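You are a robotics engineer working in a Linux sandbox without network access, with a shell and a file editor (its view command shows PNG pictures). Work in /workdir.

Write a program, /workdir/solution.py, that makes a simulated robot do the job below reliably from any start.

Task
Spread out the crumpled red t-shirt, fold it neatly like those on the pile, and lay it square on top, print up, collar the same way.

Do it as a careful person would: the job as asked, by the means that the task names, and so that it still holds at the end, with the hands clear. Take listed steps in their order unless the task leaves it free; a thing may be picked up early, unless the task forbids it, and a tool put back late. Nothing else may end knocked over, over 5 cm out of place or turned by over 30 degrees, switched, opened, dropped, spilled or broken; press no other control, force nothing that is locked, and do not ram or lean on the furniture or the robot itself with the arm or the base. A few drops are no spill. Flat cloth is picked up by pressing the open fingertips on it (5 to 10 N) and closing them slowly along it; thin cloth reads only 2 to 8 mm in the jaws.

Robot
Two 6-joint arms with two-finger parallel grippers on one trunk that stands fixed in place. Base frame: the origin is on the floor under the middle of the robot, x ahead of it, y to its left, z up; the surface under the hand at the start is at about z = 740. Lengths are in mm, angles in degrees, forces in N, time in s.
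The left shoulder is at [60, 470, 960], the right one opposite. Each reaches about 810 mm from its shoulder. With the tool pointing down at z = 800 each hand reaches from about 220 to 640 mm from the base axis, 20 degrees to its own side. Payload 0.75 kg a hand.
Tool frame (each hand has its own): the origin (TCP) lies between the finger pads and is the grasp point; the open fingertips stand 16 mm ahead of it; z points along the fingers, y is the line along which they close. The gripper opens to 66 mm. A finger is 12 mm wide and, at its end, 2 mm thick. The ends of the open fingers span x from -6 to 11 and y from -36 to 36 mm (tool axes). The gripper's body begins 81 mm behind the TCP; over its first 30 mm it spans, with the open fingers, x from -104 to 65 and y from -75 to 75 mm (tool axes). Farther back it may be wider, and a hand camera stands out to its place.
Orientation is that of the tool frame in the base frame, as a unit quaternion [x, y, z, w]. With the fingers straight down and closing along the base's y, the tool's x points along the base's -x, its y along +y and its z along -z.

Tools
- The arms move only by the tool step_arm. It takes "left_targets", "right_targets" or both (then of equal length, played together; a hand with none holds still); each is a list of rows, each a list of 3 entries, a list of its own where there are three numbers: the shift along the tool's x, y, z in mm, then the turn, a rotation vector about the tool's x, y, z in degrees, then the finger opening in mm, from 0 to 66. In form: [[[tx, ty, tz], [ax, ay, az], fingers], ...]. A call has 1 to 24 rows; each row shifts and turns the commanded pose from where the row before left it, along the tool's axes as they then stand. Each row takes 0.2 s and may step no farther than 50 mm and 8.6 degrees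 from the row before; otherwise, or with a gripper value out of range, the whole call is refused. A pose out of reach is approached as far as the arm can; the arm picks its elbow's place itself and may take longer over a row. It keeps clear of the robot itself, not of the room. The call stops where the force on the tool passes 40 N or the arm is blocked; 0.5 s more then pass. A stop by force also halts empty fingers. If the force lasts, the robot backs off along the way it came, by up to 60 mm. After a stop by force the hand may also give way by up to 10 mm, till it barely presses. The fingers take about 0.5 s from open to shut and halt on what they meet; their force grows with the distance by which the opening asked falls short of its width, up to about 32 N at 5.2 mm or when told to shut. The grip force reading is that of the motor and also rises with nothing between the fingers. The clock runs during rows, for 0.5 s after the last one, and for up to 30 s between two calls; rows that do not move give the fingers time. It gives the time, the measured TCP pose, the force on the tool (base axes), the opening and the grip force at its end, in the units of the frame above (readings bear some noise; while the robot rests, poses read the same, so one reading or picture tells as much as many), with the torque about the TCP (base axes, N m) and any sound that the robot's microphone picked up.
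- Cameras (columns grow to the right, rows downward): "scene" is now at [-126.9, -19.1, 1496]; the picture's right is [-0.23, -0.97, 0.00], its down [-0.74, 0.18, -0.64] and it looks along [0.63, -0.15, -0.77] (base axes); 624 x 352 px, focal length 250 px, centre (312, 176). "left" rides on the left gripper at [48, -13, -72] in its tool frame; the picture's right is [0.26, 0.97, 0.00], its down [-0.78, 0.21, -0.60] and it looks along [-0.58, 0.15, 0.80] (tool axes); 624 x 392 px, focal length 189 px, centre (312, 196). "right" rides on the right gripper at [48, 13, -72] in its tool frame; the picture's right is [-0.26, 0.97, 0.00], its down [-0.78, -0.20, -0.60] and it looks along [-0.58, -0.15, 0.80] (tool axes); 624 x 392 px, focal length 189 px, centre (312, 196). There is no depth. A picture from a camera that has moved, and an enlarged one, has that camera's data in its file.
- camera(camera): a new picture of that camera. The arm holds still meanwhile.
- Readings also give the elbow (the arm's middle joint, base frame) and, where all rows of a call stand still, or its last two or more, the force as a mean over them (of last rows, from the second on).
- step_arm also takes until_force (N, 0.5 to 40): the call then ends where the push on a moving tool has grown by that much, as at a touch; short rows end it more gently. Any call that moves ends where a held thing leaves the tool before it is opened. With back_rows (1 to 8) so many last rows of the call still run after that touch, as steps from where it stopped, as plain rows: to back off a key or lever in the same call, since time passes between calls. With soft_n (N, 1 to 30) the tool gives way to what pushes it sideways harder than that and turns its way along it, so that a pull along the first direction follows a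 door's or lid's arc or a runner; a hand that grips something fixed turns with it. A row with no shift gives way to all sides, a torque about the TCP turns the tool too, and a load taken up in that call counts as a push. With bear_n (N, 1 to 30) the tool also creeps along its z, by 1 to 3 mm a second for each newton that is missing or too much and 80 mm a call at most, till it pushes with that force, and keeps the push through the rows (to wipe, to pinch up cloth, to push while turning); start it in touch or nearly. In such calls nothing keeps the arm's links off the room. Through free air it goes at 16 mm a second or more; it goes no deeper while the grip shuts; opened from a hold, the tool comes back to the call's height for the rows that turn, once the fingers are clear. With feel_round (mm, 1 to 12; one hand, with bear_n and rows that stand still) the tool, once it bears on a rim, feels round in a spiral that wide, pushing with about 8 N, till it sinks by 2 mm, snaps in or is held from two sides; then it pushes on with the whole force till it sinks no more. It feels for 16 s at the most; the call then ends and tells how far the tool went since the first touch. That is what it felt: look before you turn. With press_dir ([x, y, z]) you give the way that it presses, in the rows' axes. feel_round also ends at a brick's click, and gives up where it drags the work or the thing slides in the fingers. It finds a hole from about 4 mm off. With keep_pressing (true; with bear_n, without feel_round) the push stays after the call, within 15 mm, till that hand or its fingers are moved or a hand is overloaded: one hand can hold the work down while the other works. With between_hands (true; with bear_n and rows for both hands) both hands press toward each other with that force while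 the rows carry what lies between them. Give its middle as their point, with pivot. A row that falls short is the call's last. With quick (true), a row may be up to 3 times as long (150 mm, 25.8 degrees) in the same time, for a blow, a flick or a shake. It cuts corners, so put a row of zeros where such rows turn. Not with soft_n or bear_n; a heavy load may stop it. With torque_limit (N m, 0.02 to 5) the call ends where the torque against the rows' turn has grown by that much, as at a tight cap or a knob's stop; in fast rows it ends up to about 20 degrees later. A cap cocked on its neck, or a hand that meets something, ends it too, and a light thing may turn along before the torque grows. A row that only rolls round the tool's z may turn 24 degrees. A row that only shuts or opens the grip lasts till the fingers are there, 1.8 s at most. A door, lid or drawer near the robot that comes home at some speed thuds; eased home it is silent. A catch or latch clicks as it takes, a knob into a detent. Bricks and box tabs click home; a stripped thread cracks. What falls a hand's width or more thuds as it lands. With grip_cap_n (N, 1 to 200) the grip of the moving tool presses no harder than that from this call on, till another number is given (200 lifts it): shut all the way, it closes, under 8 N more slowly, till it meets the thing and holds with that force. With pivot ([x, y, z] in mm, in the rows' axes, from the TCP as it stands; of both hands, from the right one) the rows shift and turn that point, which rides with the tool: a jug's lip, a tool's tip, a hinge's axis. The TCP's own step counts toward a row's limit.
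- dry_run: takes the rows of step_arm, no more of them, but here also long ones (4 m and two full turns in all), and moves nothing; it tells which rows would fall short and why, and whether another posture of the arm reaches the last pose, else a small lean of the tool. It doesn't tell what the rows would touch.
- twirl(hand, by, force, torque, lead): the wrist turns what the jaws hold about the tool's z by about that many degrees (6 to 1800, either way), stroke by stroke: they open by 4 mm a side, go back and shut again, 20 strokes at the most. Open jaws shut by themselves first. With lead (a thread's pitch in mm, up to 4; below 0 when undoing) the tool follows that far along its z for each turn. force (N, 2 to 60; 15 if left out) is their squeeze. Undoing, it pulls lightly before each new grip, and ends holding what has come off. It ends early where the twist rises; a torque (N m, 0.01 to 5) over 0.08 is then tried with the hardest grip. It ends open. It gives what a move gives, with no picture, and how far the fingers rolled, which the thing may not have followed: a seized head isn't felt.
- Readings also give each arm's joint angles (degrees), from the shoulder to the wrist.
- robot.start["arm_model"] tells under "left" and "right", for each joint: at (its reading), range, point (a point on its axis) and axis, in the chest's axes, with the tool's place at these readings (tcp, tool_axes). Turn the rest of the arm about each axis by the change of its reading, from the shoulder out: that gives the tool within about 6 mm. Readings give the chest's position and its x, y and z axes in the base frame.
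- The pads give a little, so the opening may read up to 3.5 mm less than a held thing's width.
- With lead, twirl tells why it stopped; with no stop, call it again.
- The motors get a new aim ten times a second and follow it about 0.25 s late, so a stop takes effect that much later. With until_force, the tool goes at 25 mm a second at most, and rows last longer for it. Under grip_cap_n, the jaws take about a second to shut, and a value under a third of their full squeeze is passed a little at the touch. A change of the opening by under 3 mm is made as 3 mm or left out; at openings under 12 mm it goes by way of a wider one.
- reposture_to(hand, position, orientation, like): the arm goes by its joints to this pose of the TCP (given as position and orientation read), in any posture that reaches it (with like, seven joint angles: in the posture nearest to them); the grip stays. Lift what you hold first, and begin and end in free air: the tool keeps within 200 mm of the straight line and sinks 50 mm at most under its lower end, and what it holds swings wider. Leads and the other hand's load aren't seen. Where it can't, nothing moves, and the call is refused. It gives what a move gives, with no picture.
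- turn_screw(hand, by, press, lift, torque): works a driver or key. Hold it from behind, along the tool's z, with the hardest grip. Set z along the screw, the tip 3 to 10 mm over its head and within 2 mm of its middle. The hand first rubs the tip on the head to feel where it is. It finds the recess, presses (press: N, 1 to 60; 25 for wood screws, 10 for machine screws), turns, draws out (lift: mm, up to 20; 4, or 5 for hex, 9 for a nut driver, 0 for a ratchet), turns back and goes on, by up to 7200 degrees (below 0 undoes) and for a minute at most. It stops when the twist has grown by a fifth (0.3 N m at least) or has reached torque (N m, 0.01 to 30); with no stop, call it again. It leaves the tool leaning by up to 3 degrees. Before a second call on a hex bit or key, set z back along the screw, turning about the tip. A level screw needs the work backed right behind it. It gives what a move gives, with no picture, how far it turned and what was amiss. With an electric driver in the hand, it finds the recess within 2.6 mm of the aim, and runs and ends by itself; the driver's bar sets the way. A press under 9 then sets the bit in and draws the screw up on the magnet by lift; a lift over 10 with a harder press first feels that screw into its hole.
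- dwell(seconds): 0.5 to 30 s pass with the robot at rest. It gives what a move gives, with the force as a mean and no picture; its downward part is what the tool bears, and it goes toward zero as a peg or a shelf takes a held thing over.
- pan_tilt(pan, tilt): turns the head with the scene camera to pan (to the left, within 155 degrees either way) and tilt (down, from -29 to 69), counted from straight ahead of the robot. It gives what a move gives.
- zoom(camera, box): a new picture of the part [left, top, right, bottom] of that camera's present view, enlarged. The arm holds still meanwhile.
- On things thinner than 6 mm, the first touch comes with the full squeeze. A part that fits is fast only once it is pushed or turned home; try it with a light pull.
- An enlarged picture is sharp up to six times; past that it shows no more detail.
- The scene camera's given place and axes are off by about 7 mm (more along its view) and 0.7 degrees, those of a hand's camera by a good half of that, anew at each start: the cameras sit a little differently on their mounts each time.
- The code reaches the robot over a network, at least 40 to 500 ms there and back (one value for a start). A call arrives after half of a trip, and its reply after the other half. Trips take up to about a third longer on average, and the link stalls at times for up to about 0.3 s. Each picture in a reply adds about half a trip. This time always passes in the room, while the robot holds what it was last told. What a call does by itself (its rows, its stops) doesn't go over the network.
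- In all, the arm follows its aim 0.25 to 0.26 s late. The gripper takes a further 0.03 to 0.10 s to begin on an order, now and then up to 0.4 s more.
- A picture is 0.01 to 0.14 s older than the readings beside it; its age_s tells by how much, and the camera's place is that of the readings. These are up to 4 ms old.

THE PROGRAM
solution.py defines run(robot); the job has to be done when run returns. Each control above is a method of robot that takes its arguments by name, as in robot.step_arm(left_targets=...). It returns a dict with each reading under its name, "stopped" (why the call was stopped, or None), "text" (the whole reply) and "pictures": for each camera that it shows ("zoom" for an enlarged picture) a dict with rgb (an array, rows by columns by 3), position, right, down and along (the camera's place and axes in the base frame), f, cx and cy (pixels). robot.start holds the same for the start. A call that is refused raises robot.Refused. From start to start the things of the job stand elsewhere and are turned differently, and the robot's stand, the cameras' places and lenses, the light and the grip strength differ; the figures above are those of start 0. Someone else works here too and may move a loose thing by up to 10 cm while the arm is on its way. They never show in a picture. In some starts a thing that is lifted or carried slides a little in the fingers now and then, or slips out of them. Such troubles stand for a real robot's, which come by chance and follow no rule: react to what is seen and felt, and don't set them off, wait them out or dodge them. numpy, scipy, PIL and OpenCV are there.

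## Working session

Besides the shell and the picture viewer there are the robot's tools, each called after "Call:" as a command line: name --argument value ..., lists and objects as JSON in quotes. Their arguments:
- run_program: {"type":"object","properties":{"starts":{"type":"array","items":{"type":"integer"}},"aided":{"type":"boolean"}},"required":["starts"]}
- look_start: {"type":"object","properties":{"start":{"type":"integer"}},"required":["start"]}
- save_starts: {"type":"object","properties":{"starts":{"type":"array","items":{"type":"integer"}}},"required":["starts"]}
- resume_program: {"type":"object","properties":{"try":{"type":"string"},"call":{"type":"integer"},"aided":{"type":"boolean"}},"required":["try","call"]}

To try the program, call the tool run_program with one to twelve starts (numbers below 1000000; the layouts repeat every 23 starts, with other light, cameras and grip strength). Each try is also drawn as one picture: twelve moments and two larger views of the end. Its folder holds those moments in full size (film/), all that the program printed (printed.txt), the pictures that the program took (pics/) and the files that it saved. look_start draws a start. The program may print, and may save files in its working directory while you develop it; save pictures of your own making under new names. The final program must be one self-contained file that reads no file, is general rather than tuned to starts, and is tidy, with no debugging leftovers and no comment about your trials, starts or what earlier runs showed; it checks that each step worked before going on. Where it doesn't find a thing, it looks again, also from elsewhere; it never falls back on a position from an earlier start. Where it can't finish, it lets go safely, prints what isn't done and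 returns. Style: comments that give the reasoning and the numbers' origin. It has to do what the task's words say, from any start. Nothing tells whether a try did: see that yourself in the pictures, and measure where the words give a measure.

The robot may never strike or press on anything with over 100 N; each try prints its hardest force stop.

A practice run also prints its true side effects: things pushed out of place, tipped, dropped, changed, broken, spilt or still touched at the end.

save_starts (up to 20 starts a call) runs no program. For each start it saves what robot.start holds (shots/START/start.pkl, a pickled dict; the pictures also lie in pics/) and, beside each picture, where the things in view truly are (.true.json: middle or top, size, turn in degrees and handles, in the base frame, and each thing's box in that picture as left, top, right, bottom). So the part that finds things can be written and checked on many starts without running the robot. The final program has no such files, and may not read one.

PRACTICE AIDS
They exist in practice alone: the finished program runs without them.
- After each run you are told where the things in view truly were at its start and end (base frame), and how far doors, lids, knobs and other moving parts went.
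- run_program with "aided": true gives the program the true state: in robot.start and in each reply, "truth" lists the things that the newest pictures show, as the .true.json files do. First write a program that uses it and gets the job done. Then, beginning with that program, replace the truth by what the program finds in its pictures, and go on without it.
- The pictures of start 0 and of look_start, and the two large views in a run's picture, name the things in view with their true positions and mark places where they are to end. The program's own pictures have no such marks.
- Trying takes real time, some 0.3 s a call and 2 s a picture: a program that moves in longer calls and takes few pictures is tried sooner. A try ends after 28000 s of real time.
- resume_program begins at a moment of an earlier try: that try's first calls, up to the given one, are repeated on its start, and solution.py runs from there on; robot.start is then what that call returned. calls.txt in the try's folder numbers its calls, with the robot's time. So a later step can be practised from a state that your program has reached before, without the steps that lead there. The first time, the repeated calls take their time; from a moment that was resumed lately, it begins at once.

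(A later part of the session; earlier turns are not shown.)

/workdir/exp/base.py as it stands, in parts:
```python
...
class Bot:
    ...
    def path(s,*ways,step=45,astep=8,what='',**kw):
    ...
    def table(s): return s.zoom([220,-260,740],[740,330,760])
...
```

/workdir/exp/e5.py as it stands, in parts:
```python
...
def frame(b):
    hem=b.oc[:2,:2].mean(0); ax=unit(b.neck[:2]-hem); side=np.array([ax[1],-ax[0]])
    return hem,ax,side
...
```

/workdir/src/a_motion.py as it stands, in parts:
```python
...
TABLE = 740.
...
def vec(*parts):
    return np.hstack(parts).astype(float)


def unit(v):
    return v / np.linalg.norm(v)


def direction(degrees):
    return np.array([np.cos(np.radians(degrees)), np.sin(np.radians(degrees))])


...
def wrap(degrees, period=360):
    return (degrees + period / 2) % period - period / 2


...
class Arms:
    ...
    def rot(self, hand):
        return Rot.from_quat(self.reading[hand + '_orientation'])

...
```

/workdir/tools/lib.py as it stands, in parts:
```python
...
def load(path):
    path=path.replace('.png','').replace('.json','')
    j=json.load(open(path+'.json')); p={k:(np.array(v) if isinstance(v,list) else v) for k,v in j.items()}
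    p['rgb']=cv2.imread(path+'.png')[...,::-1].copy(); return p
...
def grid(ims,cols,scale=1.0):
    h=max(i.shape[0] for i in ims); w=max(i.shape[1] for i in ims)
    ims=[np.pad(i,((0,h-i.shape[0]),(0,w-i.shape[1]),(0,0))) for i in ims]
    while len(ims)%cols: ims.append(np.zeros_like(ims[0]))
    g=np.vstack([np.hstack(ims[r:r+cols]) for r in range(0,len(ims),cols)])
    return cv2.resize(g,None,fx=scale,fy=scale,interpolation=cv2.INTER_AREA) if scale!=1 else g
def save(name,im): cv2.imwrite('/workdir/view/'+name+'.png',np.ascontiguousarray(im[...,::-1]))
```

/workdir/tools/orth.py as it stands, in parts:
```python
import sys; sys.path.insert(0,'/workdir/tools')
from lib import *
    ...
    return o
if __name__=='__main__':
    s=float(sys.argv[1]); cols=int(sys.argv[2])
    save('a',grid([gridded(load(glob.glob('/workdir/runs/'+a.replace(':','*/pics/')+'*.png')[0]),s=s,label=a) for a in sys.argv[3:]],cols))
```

View /workdir/view/a.png

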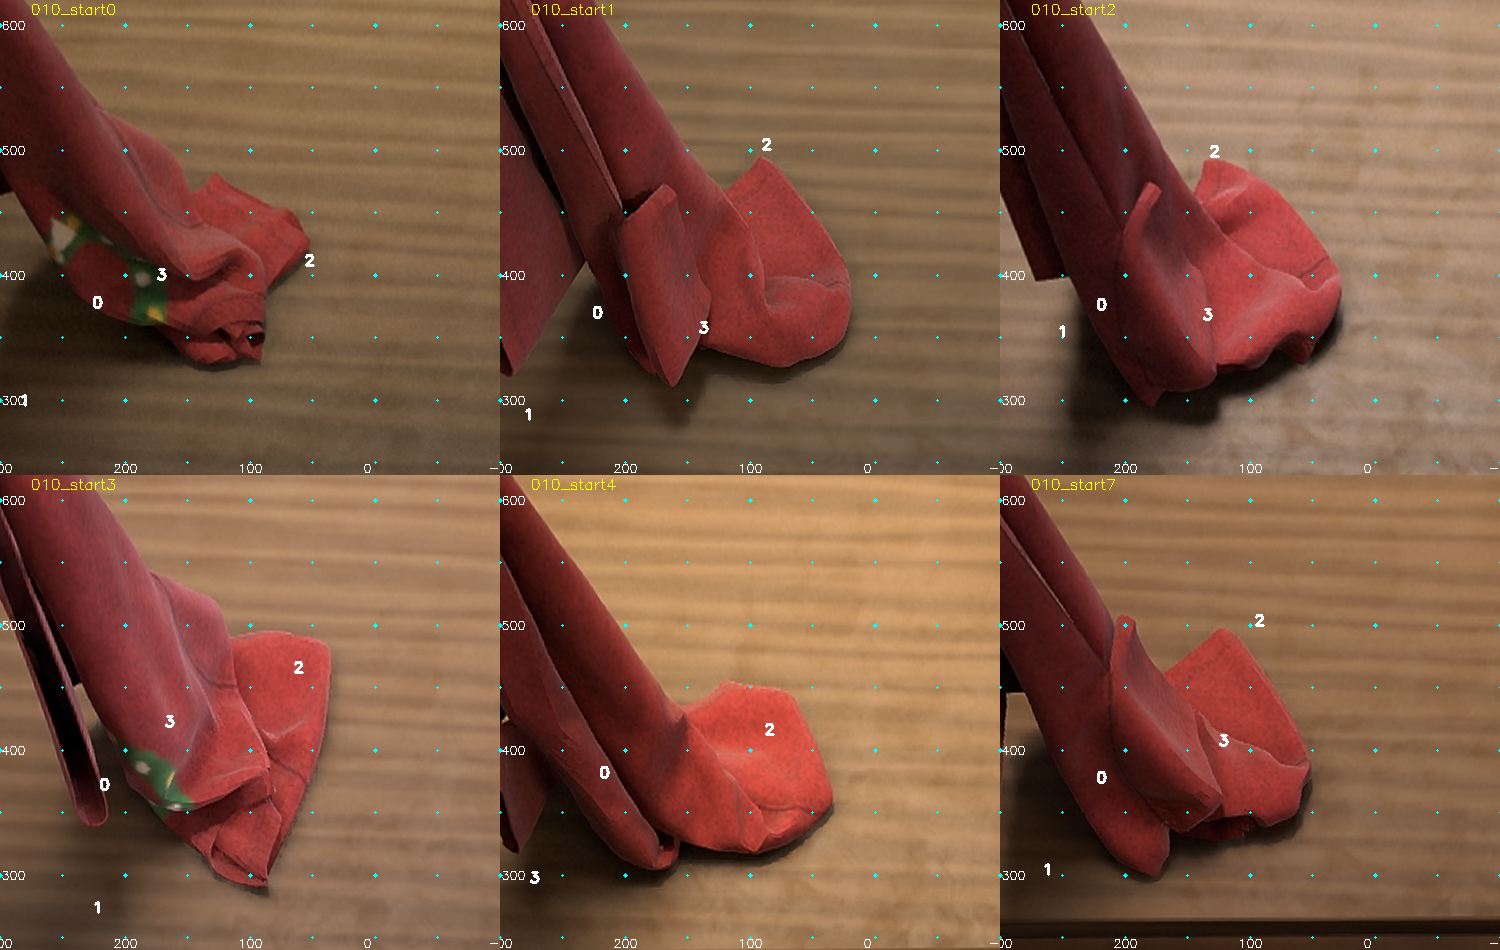

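```bash
cd /workdir && cat > src/b_vision.py <<'E'


# ---------------------------------------------------------------- pictures

CELL = 2.                            # mm to a pixel of a plan view
CORNER = np.array([190., -560])      # base x, y of a plan view's first pixel
PLAN = CORNER + CELL * np.moveaxis(np.indices((300, 540)), 0, -1)   # base x, y of every pixel


class Picture:
    """A picture with its camera; fix turns the camera's axes by what calibration has found."""

    def __init__(self, data, fix=Rot.identity()):
        self.rgb = np.ascontiguousarray(data['rgb'])
        self.place = vec(data['position'])
        self.axes = fix.apply([data['right'], data['down'], data['along']])
        self.focal, self.centre = data['f'], vec(data['cx'], data['cy'])

    def project(self, points):
        seen = (np.asarray(points, float) - self.place) @ self.axes.T
        return self.centre + self.focal * seen[..., :2] / seen[..., 2:]

    def ray(self, pixel):
        return unit(vec((pixel - self.centre) / self.focal, 1) @ self.axes)

    def sample(self, points):
        """The colours seen at a grid of points; black outside the picture."""
        pixels = (self.project(points) - 0.5).astype(np.float32)
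        return cv2.remap(self.rgb, pixels[..., 0], pixels[..., 1], cv2.INTER_LINEAR)

    def plan(self, height):
        """The picture as seen from straight above, true for what lies at this height."""
        return self.sample(np.dstack([PLAN, np.full(PLAN.shape[:2], height)]))


def channels(rgb):
    return np.moveaxis(cv2.GaussianBlur(rgb.astype(np.float32), (0, 0), 0.7), -1, 0)


def is_red(rgb):
    """In any light the shirt's green lies a tenth of the way from its blue to its red, the wood's half way."""
    red, green, blue = channels(rgb)
    return (red > 30) & (green < 0.76 * red) & (green - blue < 0.29 * (red - blue))


def is_green(rgb):
    red, green, blue = channels(rgb)
    return (green > 25) & (green > 1.05 * red) & (green > 1.12 * blue)


def disc(radius):
    return cv2.getStructuringElement(cv2.MORPH_ELLIPSE, (2 * radius + 1,) * 2)


def opened(mask, radius):
    return cv2.morphologyEx(mask.astype(np.uint8), cv2.MORPH_OPEN, disc(radius)) > 0


def closed(mask, radius):
    return cv2.morphologyEx(mask.astype(np.uint8), cv2.MORPH_CLOSE, disc(radius)) > 0


def largest(mask):
    labels, count = ndimage.label(mask)
    return labels == 1 + np.argmax(np.bincount(labels.ravel())[1:]) if count else mask


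def area(mask):
    return mask.sum() * CELL ** 2


def at_points(plan, points):
    """A plan view's values at base x, y."""
    index = (np.asarray(points, float) - CORNER) / CELL
    return ndimage.map_coordinates(plan, np.moveaxis(np.atleast_2d(index), -1, 0), float, order=1, mode='nearest')


def outline(mask):
    """The outer boundary of a plan mask, in base x, y."""
    contours, _ = cv2.findContours(mask.astype(np.uint8), cv2.RETR_EXTERNAL, cv2.CHAIN_APPROX_NONE)
    return CORNER + CELL * max(contours, key=len)[:, 0, ::-1]


def shirt_in(rgb):
    """Masks of the shirt and of its green print; green that is not mostly ringed by red is something else."""
    red = largest(opened(is_red(rgb), 1))
    printed = np.zeros_like(red)
    labels, count = ndimage.label(closed(is_green(rgb), 3) & ~red)
    for label in np.flatnonzero(np.bincount(labels.ravel())[1:] > 12) + 1:
        patch = labels == label
        rim = (cv2.dilate(patch.astype(np.uint8), disc(4)) > 0) & ~patch
        if red[rim].mean() > 0.3:
            printed |= patch
    return ndimage.binary_fill_holes(closed(red | printed, 2)), printed


class Frame:
    """A place and heading on the table: v runs along the heading, u to the left of it."""

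    def __init__(self, origin, heading):
        self.origin, self.heading = vec(origin), wrap(heading)
        self.axes = np.array([direction(heading + 90), direction(heading)])

    def place(self, u, v):
        return self.origin + np.stack(np.broadcast_arrays(u, v), -1) @ self.axes

    def local(self, points):
        return (points - self.origin) @ self.axes.T


# ---------------------------------------------------------------- the shirt

# Half of the flat shirt's outline, measured in plan views: u from the middle line, v from the hem.
HEM, ARMPIT, CUFF_LOW, CUFF_HIGH, SEAM = (153, 0), (155, 250), (200, 237), (255, 324), (143, 390)
HALF = np.array([(0, 0), HEM, ARMPIT, CUFF_LOW, CUFF_HIGH, SEAM, (61, 423), (53, 432), (28, 422), (0, 419)], float)
PATTERN = np.vstack([HALF, HALF[-2:0:-1] * [-1, 1]])


def trace(polygon, spacing=5):
    """Evenly spaced points round a polygon that runs anticlockwise, and their outward normals."""
    points, normals = [], []
    for begin, end in zip(polygon, np.roll(polygon, -1, 0)):
        count = max(int(np.linalg.norm(end - begin) / spacing), 1)
        points += [begin + (end - begin) * (k + 0.5) / count for k in range(count)]
        normals += [unit(end - begin)[::-1] * [1, -1]] * count
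    return np.array(points), np.array(normals)


EDGE, NORMAL = trace(PATTERN)
YOKE = (EDGE[:, 1] > 255) | (abs(EDGE[:, 0]) > 200)    # sleeves, shoulders and neck
NECK = YOKE & (abs(EDGE[:, 0]) < 100)


class Sight:
    """The shirt as one picture shows it on the table."""

    def __init__(self, picture, height=TABLE + 4):
        self.picture = picture
        self.mask, self.printed = shirt_in(picture.plan(height))
        inside = self.mask.astype(np.uint8)
        self.depth = CELL * (cv2.distanceTransform(inside, cv2.DIST_L2, 5)
                             - cv2.distanceTransform(1 - inside, cv2.DIST_L2, 5) + 0.5 - inside)

    def matches(self, frame):
        """For each point of the pattern's edge, whether there is cloth just inside it and none just outside."""
        inner, outer = (at_points(self.depth, frame.place(*(EDGE + by * NORMAL).T)) for by in (-6, 6))
        return (inner > 0) & (outer < 0)

    def settle(self, frame, part):
        """Shift and turn the pattern till this part of its edge lies on the outline; stray points count little."""
        middle = EDGE[part].mean(0)

        def moved(pose):
            return Frame(Frame(pose[:2], pose[2]).place(*-middle), pose[2])

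        fit = optimize.least_squares(lambda pose: at_points(self.depth, moved(pose).place(*EDGE[part].T)),
                                     vec(frame.place(*middle), frame.heading), loss='cauchy', f_scale=2,
                                     x_scale=[1, 1, 0.3], max_nfev=25)
        return moved(fit.x)

    def find_yoke(self):
        """The pattern's pose that explains most of the outline by sleeves, shoulders and neck."""
        coarse = cv2.resize(self.mask.astype(np.float32), None, fx=0.5, fy=0.5, interpolation=cv2.INTER_AREA)
        middle, reach = vec(0, 350), 70
        weights = np.where(NECK, 2., 1.)[YOKE]
        guesses = []
        for heading in range(0, 360, 6):
            kernel = np.zeros((2 * reach + 1,) * 2, np.float32)
            for by, sign in ((-7, 1), (7, -1)):
                cells = Frame([0, 0], heading).place(*(EDGE + by * NORMAL - middle)[YOKE].T) / (2 * CELL)
                np.add.at(kernel, tuple(np.round(cells).astype(int).T + reach), sign * weights)
            score = cv2.filter2D(coarse, -1, kernel, borderType=cv2.BORDER_CONSTANT)
            best = np.array(np.unravel_index(score.argmax(), score.shape))
            guesses.append((score.max(), heading, CORNER + CELL * (2 * best + 0.5)))
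        frames = [self.settle(Frame(Frame(place, heading).place(*-middle), heading), YOKE)
                  for _, heading, place in sorted(guesses, key=lambda guess: -guess[0])[:6]]
        return max(frames, key=lambda frame: self.matches(frame)[YOKE] @ weights)


# ---------------------------------------------------------------- the pile

PILE_TOP = TABLE + 62                # three folded shirts of about 21 mm
E
cat > tools/vis.py <<'E'
import sys; sys.path.insert(0,'/workdir/tools'); sys.path.insert(0,'/workdir')
from lib import load,grid,save,glob,np,cv2
import time,types
S=types.ModuleType('S'); exec(''.join(open(f).read() for f in sorted(glob.glob('/workdir/src/[a-c]_*.py'))),S.__dict__)
def pic(a,fix=None):
    d=load(glob.glob('/workdir/runs/'+a.replace(':','*/pics/')+'*.png')[0]); return S.Picture(d) if fix is None else S.Picture(d,fix)
class Canvas:
    def __init__(s,p,z=744,x0=200,x1=740,y0=-280,y1=400,k=1.25,label=''):
        s.x1,s.y1,s.k=x1,y1,k
        X,Y=np.meshgrid(np.arange(x1,x0,-k),np.arange(y1,y0,-k),indexing='ij'); s.im=p.sample(np.dstack([X,Y,X*0+z]))
        for x in range(-1000,1000,50):
            for y in range(-1000,1000,50): s.dot([x,y],(0,255,255),2 if x%100==0 and y%100==0 else 1)
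        for x in range(300,800,100): cv2.putText(s.im,str(x),(1,s.px([x,0])[1]+4),0,.4,(255,255,255),1)
        for y in range(-500,600,100): cv2.putText(s.im,str(y),(s.px([0,y])[0]-12,s.im.shape[0]-3),0,.4,(255,255,255),1)
        cv2.putText(s.im,label,(30,14),0,.5,(255,255,0),1)
    def px(s,p): return (int(round((s.y1-p[1])/s.k)),int(round((s.x1-p[0])/s.k)))
    def dot(s,p,c=(255,255,255),r=1): cv2.circle(s.im,s.px(p),r,c,-1)
    def poly(s,P,c=(255,255,255)): cv2.polylines(s.im,[np.array([s.px(p) for p in P])],True,c,1)
def yoke(p,label='',**k):
    t=time.time(); g=S.Sight(p); t1=time.time(); f=g.find_yoke(); m=g.matches(f)
    print(label,'%.2f %.2f s'%(t1-t,time.time()-t1),f.origin.round(),round(f.heading),'yoke %.2f neck %.2f all %.2f'%(m[S.YOKE].mean(),m[S.NECK].mean(),m.mean()),'print',S.area(g.printed),'area',S.area(g.mask))
    c=Canvas(p,label=label,**k); c.poly(S.outline(g.mask),(0,0,255))
    for e,ok in zip(f.place(*S.EDGE.T),m): c.dot(e,(0,255,0) if ok else (255,255,255))
    return c.im
if __name__=='__main__':
    save('a',grid([yoke(pic(a),a) for a in sys.argv[2:]],int(sys.argv[1])))
E
python tools/vis.py 3 010_start0:025 010_start1:026 010_start3:025 010_start4:024 010_start0:037 010_start0:004
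```

```text
010_start0:025 0.03 0.23 s [126. 190.] -34 yoke 0.71 neck 1.00 all 0.35 print 1804.0 area 80988.0
010_start1:026 0.02 0.23 s [110. 178.] -37 yoke 0.65 neck 0.93 all 0.32 print 252.0 area 78248.0
010_start3:025 0.02 0.22 s [118. 161.] -38 yoke 0.64 neck 0.95 all 0.32 print 860.0 area 75052.0
010_start4:024 0.01 0.22 s [109. 137.] -34 yoke 0.57 neck 0.80 all 0.33 print 716.0 area 76200.0
010_start0:037 0.01 0.22 s [182. -12.] 25 yoke 0.45 neck 0.28 all 0.21 print 1632.0 area 96224.0
010_start0:004 0.01 0.22 s [726.  10.] -172 yoke 0.35 neck 0.50 all 0.19 print 0.0 area 50664.0
```

View /workdir/view/a.png

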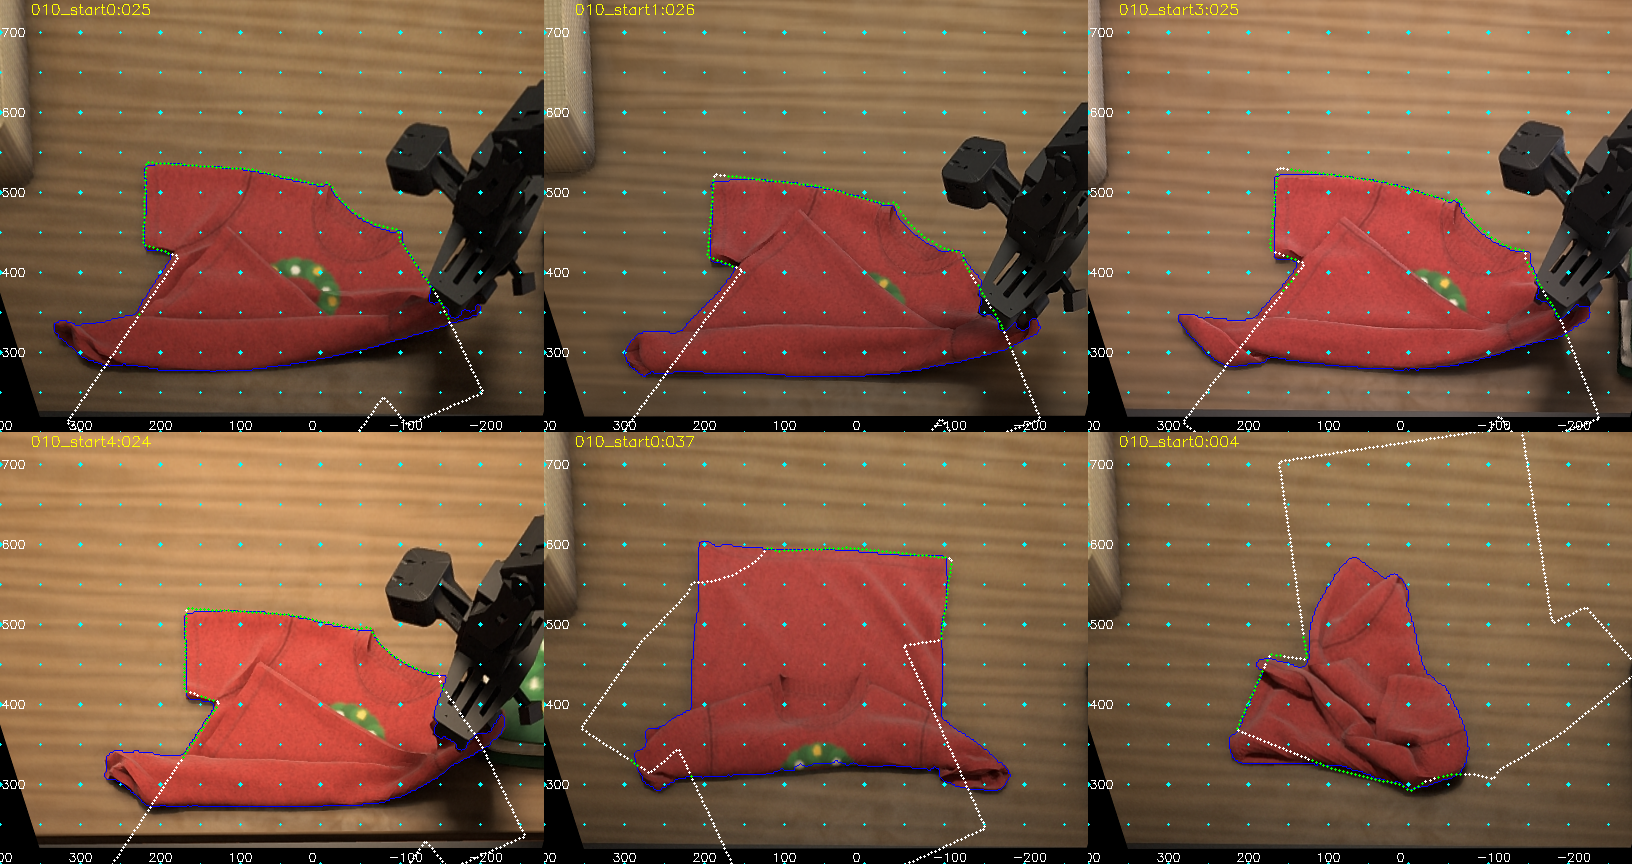

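```bash
cd /workdir && cat >> src/b_vision.py <<'E'
PILE_SIZE = vec(189, 229)            # across and along its shirts


def find_pile(picture):
    """The frame at the middle of the pile's top shirt, heading for its collar; None if it is not in full view."""
    plan = picture.plan(PILE_TOP - 8)     # the outline seen is that of the rounded edge, a little under the top
    green = is_green(plan)
    top = largest(opened(ndimage.binary_fill_holes(closed(largest(opened(green, 2)), 1)), 6))
    if not 0.8 < area(top) / PILE_SIZE.prod() < 1.25:
        return None
    edge = outline(top)

    def sides(heading):
        """Per side of the rectangle, the offsets of the outline's points along its middle part."""
        local = Frame(edge.mean(0), heading).local(edge)
        return [local[(abs(local[:, 1 - axis]) < 0.4 * PILE_SIZE[1 - axis]) & (sign * local[:, axis] > 0), axis]
                for axis in (0, 1) for sign in (-1, 1)]

    size, angle = cv2.minAreaRect(edge.astype(np.float32))[1:]
    rough = angle + (90 if size[1] > size[0] else 0)
    heading = min(rough + np.arange(-8, 8.1, 0.5), key=lambda each: sum(side.std() for side in sides(each)[:2]))
    right, left, near, far = sides(heading)
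    # The collar's notch dents one short side, so those two are taken at their outermost.
    pile = Frame(Frame(edge.mean(0), heading).place((np.median(left) + np.median(right)) / 2,
                                                    (np.percentile(near, 20) + np.percentile(far, 80)) / 2), heading)
    # The print's pale dots and bow lie toward the fold, away from the collar.
    red = channels(plan)[0]
    pale = top & (red > 1.6 * np.median(red[top])) & (ndimage.distance_transform_edt(top) > 6)
    if pale.any() and pile.local(PLAN[pale])[:, 1].mean() > 0:
        return Frame(pile.origin, heading + 180)
    return pile


def find_fingertip(picture, empty, tip, rot):
    """The pixel of a shut gripper's tip, given the same view without it; None if it is not near where it is read."""
    expected = picture.project(tip)
    along = unit(expected - picture.project(tip - rot.apply([0, 0, 30])))
    now, before = channels(picture.rgb), channels(empty.rgb)
    # The fingers are grey and dark; a shadow darkens too, but keeps the colour under it.
    finger = largest((now.max(0) < 0.72 * before.max(0)) & (np.ptp(now, axis=0) < 0.3 * now.max(0) + 3)
                     & (np.hypot(*(np.indices(now.shape[1:]) - expected[::-1, None, None])) < 40))
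    pixels = np.argwhere(finger)[:, ::-1] + 0.5
    if len(pixels) < 60:
        return None
    ahead = pixels @ along
    found = pixels[ahead > ahead.max() - 1.5].mean(0)
    return found if np.linalg.norm(found - expected) < 32 else None
E
cat > /tmp/t.py <<'E'
import sys,pickle,json; sys.path.insert(0,'/workdir/tools')
from vis import *
from scipy.spatial.transform import Rotation as Rot
ims=[]
for st in (0,4,9,21):
    out=pickle.load(open(f'/workdir/runs/013_start{st}/cal.pkl','rb')); bg=S.Picture(out[0][1])
    T=json.load(open(f'/workdir/shots/{st}/pics/000_scene.true.json'))['things']; pl=[t for t in T if t['name']=='folded green t-shirt' and t['centre'][2]>785][0]['centre']
    A=[];B=[];rec=[]
    for k in (4,5):
        p=S.Picture(out[k][1])
        for h,(tip,q,_) in out[k][2].items():
            u=S.find_fingertip(p,bg,tip,Rot.from_quat(q))
            if u is None: print('none',st,k,h); continue
            A.append(S.unit(tip-p.place)); B.append(p.ray(u)); rec.append((h,tip))
            c=p.project(tip).astype(int); im=cv2.resize(np.pad(p.rgb,((60,60),(60,60),(0,0)))[c[1]+30:c[1]+90,c[0]+30:c[0]+90],None,fx=3,fy=3); cv2.circle(im,tuple(((u-c+30)*3).astype(int).tolist()),3,(0,255,255),-1); ims.append(im)
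    fix=Rot.align_vectors(A,B)[0]
    print(st,'fix',fix.as_rotvec(degrees=True).round(2))
    for (h,tip),b in zip(rec,B):
        r=fix.apply(b); P=p.place+r*(tip[2]-p.place[2])/r[2]; Q=p.place+b*(tip[2]-p.place[2])/b[2]; print('   ',h,tip.round(),'raw',(Q-tip)[:2].round(1),'res',(P-tip)[:2].round(1))
    for nm,f in (('raw',Rot.identity()),('fix',fix)):
        P=S.Picture(out[1][1],f); fr=S.find_pile(P); print('   pile',nm,(fr.origin-pl[:2]).round(1),fr.heading)
    c=Canvas(P,794,pl[0]-150,pl[0]+150,pl[1]-130,pl[1]+130,k=1); c.poly(fr.place(np.array([-1,1,1,-1])*94.5,np.array([-1,-1,1,1])*114.5)); ims.append(c.im)
save('a',grid(ims,5))
E
python /tmp/t.py
```

```text
0 fix [-0.69  0.33  0.19]
    left [599.  77. 834.] raw [12.4 22.7] res [ 2.6 16.3]
    right [600. -77. 833.] raw [-1.5 -6.3] res [ -8.3 -11.6]
    left [303.  78. 835.] raw [10.5 23.4] res [ 4.1 16.3]
    right [303. -78. 834.] raw [  4.  -12.8] res [ -0.3 -19.3]
   pile raw [-6.3 11.1] 1.0
   pile fix [-8.   2.8] 2.2730300426483154
4 fix [-0.38  0.69  0.69]
    left [600.  76. 834.] raw [ 9.8 13.7] res [-9.3 16.6]
    right [600. -77. 836.] raw [  5.9 -14.5] res [-9.7 -9.3]
    left [302.  80. 835.] raw [27.8 19.3] res [14.6 19.3]
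    right [302. -78. 837.] raw [  7.5 -25.1] res [ -2.1 -23.8]
   pile raw [ 9.3 -8.9] 1.7188752889633179
   pile fix [ 0.4 -5.2] 2.436648368835449
9 fix [0.46 1.13 0.33]
    left [600.  77. 833.] raw [12.1  8.7] res [-15.9  16.4]
    right [600. -77. 834.] raw [ 37.8 -37.8] res [  8.1 -25.6]
    left [303.  78. 834.] raw [18.1 12.1] res [-0.6 18.9]
    right [302. -78. 835.] raw [ 24.5 -22.4] res [  5.8 -13.1]
   pile raw [ 4.5 -3.2] 2.0Traceback (most recent call last):
  File "/tmp/t.py", line 21, in <module>
    P=S.Picture(out[1][1],f); fr=S.find_pile(P); print('   pile',nm,(fr.origin-pl[:2]).round(1),fr.heading)
                                                                     ^^^^^^^^^
AttributeError: 'NoneType' object has no attribute 'origin'
```

View /workdir/view/a.png

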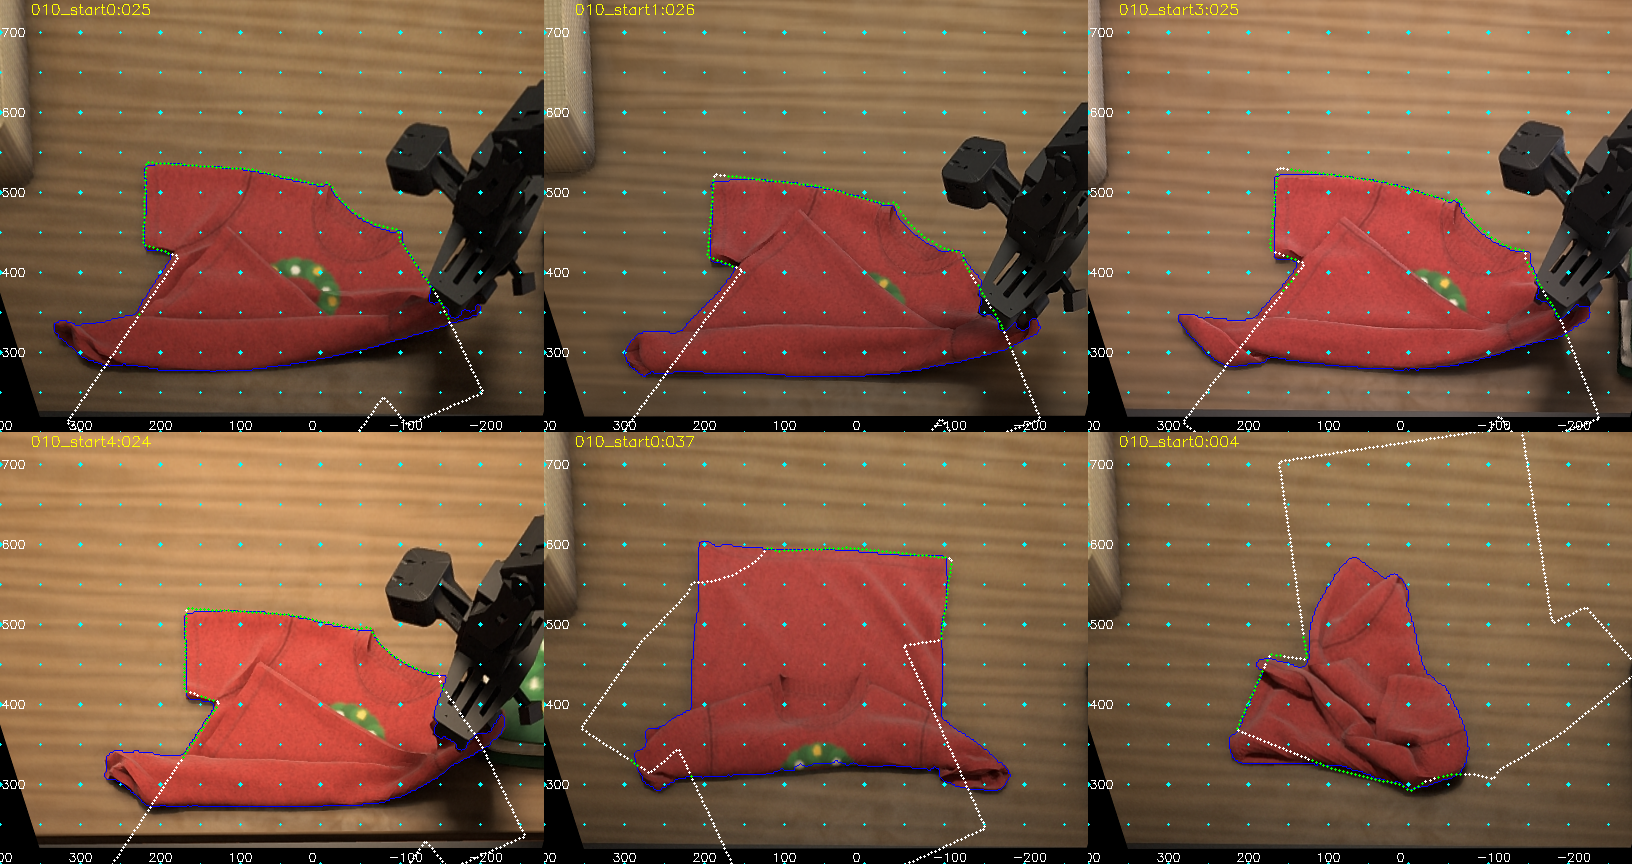

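```bash
cd /workdir && cat > /tmp/t2.py <<'E'
import sys,pickle,json; sys.path.insert(0,'/workdir/tools')
from vis import *
ims=[]
for st in (0,4,9,21):
    out=pickle.load(open(f'/workdir/runs/013_start{st}/cal.pkl','rb')); bg=S.Picture(out[0][1])
    for k in (4,5):
        p=S.Picture(out[k][1])
        for h,(tip,q,_) in out[k][2].items():
            c=p.project(tip).astype(int); cut=lambda a: cv2.resize(np.pad(a,((60,60),(60,60),(0,0)))[c[1]+30:c[1]+90,c[0]+30:c[0]+90],None,fx=3,fy=3,interpolation=0)
            ratio=S.channels(p.rgb).max(0)/S.channels(bg.rgb).max(0)
            ims+=[cut(np.clip(p.rgb*1.8,0,255).astype(np.uint8)),cut(np.dstack([ratio<.45,ratio<.55,ratio<.7]).astype(np.uint8)*255)]
save('a',grid(ims,8))
E
python /tmp/t2.py
```

```text
(no output)
```

View /workdir/view/a.png

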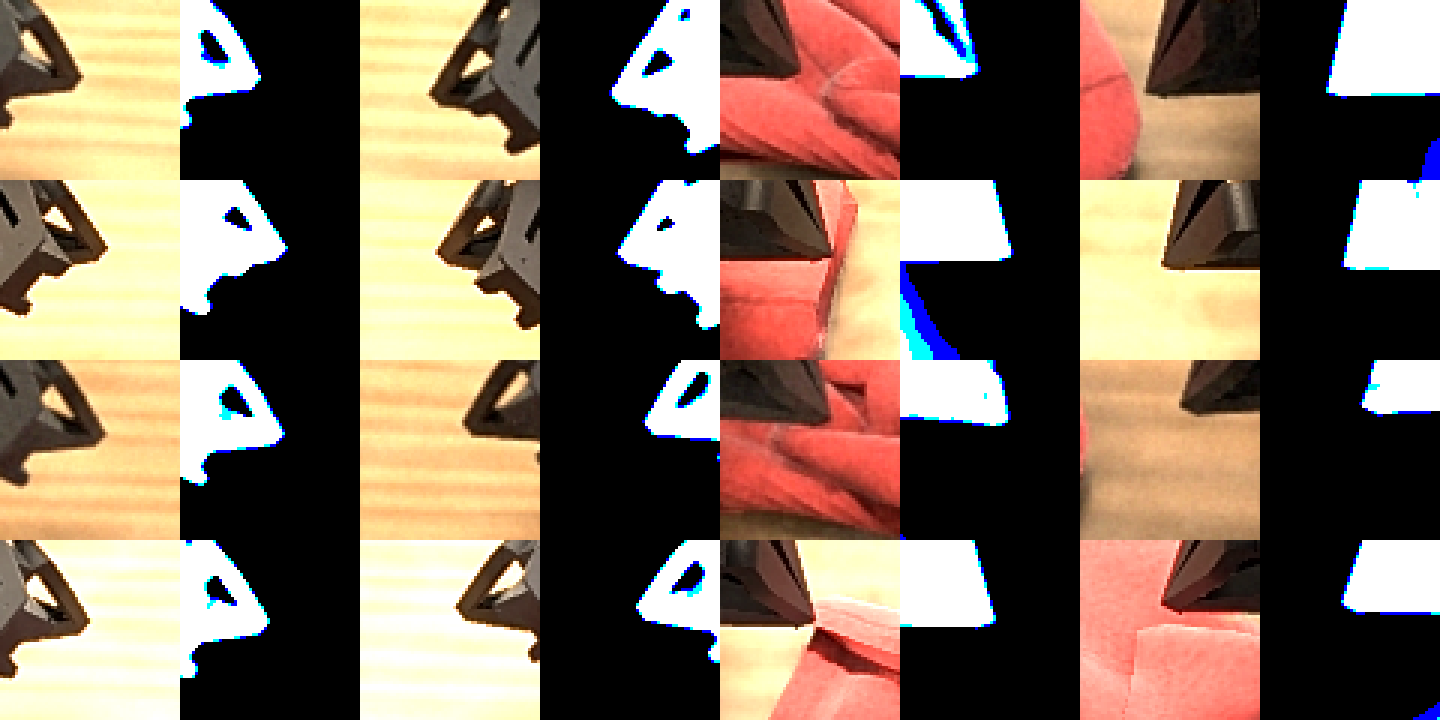

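```bash
cd /workdir && python - <<'E'
s=open('src/b_vision.py').read()
a=s.index("    # The fingers are grey and dark"); b=s.index("    pixels = np.argwhere(finger)")
s=s[:a]+"""    # The black fingers leave under half of the light that the table or the shirt gave; their shadow leaves more.
    nearby = np.hypot(*(np.indices(now.shape[1:]) - expected[::-1, None, None])) < 40
    finger = largest(nearby & (now[0] < 0.5 * before[0]))
"""+s[b:]
open('src/b_vision.py','w').write(s)
E
sed -i "s/fr=S.find_pile(P); print/fr=S.find_pile(P) or S.Frame(pl[:2],77); print/" /tmp/t.py; python /tmp/t.py
```

```text
0 fix [-0.98  0.19  0.44]
    left [599.  77. 834.] raw [7.7 8.4] res [0.6 2.1]
    right [600. -77. 833.] raw [-3.3  7.6] res [-6.4  1.7]
    left [303.  78. 835.] raw [9.  7.1] res [ 4.3 -1.4]
    right [303. -78. 834.] raw [1.2 7.1] res [-0.6 -1.1]
   pile raw [-6.3 11.1] 1.0
   pile fix [-2.3 -0.4] 2.847610354423523
4 fix [ 0.22  0.44 -0.13]
    left [600.  76. 834.] raw [15.  -3.2] res [ 4.1 -2.9]
    right [600. -77. 836.] raw [11.7  4. ] res [-0.   5.6]
    left [302.  80. 835.] raw [ 7.8 -6.1] res [ 0.8 -4.8]
    right [302. -78. 837.] raw [4.1 1.1] res [-3.5  3.1]
   pile raw [ 9.3 -8.9] 1.7188752889633179
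   pile fix [-1.  -5.4] 1.7188751697540283
9 fix [ 0.59  0.84 -0.15]
    left [600.  77. 833.] raw [11.8 -3.2] res [-8.3  0.7]
    right [600. -77. 834.] raw [ 18.3 -10. ] res [-4.1 -3.7]
    left [303.  78. 834.] raw [14.9 -3. ] res [1.8 2. ]
    right [302. -78. 835.] raw [21.  -6.7] res [ 6.4 -0.1]
   pile raw [ 4.5 -3.2] 2.0
   pile fix [0. 0.] 77.0
21 fix [ 0.3   0.47 -0.41]
    left [599.  76. 833.] raw [5.4 4.6] res [-5.3  2.3]
    right [600. -77. 832.] raw [15.1 -5.6] res [ 2.2 -6.5]
    left [302.  77. 833.] raw [5.  1.2] res [-1.8  1.3]
    right [302. -78. 833.] raw [12.4  0.6] res [3.9 1.5]
   pile raw [-4.2  1.7] 2.385944128036499
   pile fix [-16.7   5.7] 0.7188751697540283
```

View /workdir/view/a.png

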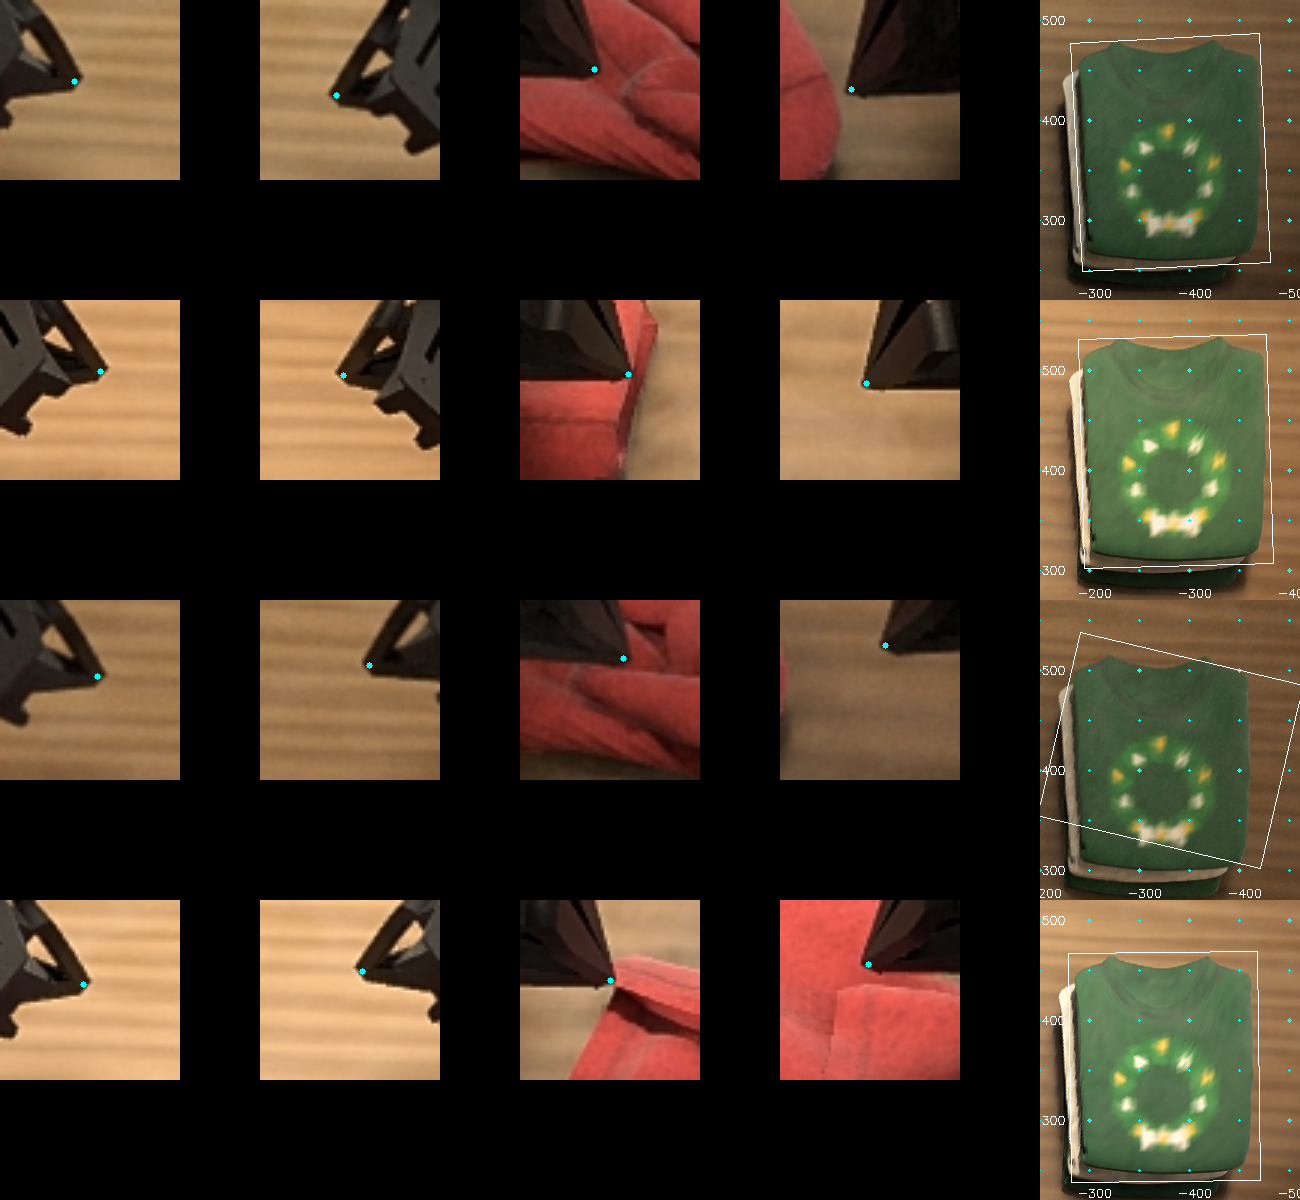

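```bash
cd /workdir && sed -i 's/^PILE_SIZE = vec(189, 229) .*/PILE_SIZE = vec(175, 215)            # of its top face as seen, across and along/; s/if not 0.8 < area(top)/if not 0.75 < area(top)/' src/b_vision.py && cat > /tmp/t3.py <<'E'
import sys,pickle,json; sys.path.insert(0,'/workdir/tools')
from vis import *
from scipy import ndimage
ims=[]
P=[(f'010_start{s}',pic(f'010_start{s}:004')) for s in (0,1,2,3,4,7)]+[(st,S.Picture(pickle.load(open(f'/workdir/runs/013_start{st}/cal.pkl','rb'))[0][1])) for st in (9,21)]
for nm,p in P:
    g=S.Sight(p,750); e=S.outline(g.mask); m=e.mean(0); c=Canvas(p,750,m[0]-170,m[0]+190,m[1]-190,m[1]+190,k=1,label=str(nm))
    fs=[S.at_points(cv2.filter2D(g.mask.astype(np.float32),-1,S.disc(r)/S.disc(r).sum()),e) for r in (6,10,16,25)]
    f=fs[1]
    for i in np.flatnonzero((f==ndimage.minimum_filter1d(f,25,mode='wrap'))&(f<.42)):
        near=np.arange(i-5,i+6)%len(e)
        c.dot(e[i],(255,255,0),2); cv2.putText(c.im,' '.join('%d'%(100*x[near].min()) for x in fs),(max(c.px(e[i])[0]-45,0),c.px(e[i])[1]-5),0,.42,(255,255,255),1)
    ims.append(c.im)
save('a',grid(ims,4))
E
python /tmp/t3.py
```

```text
(no output)
```

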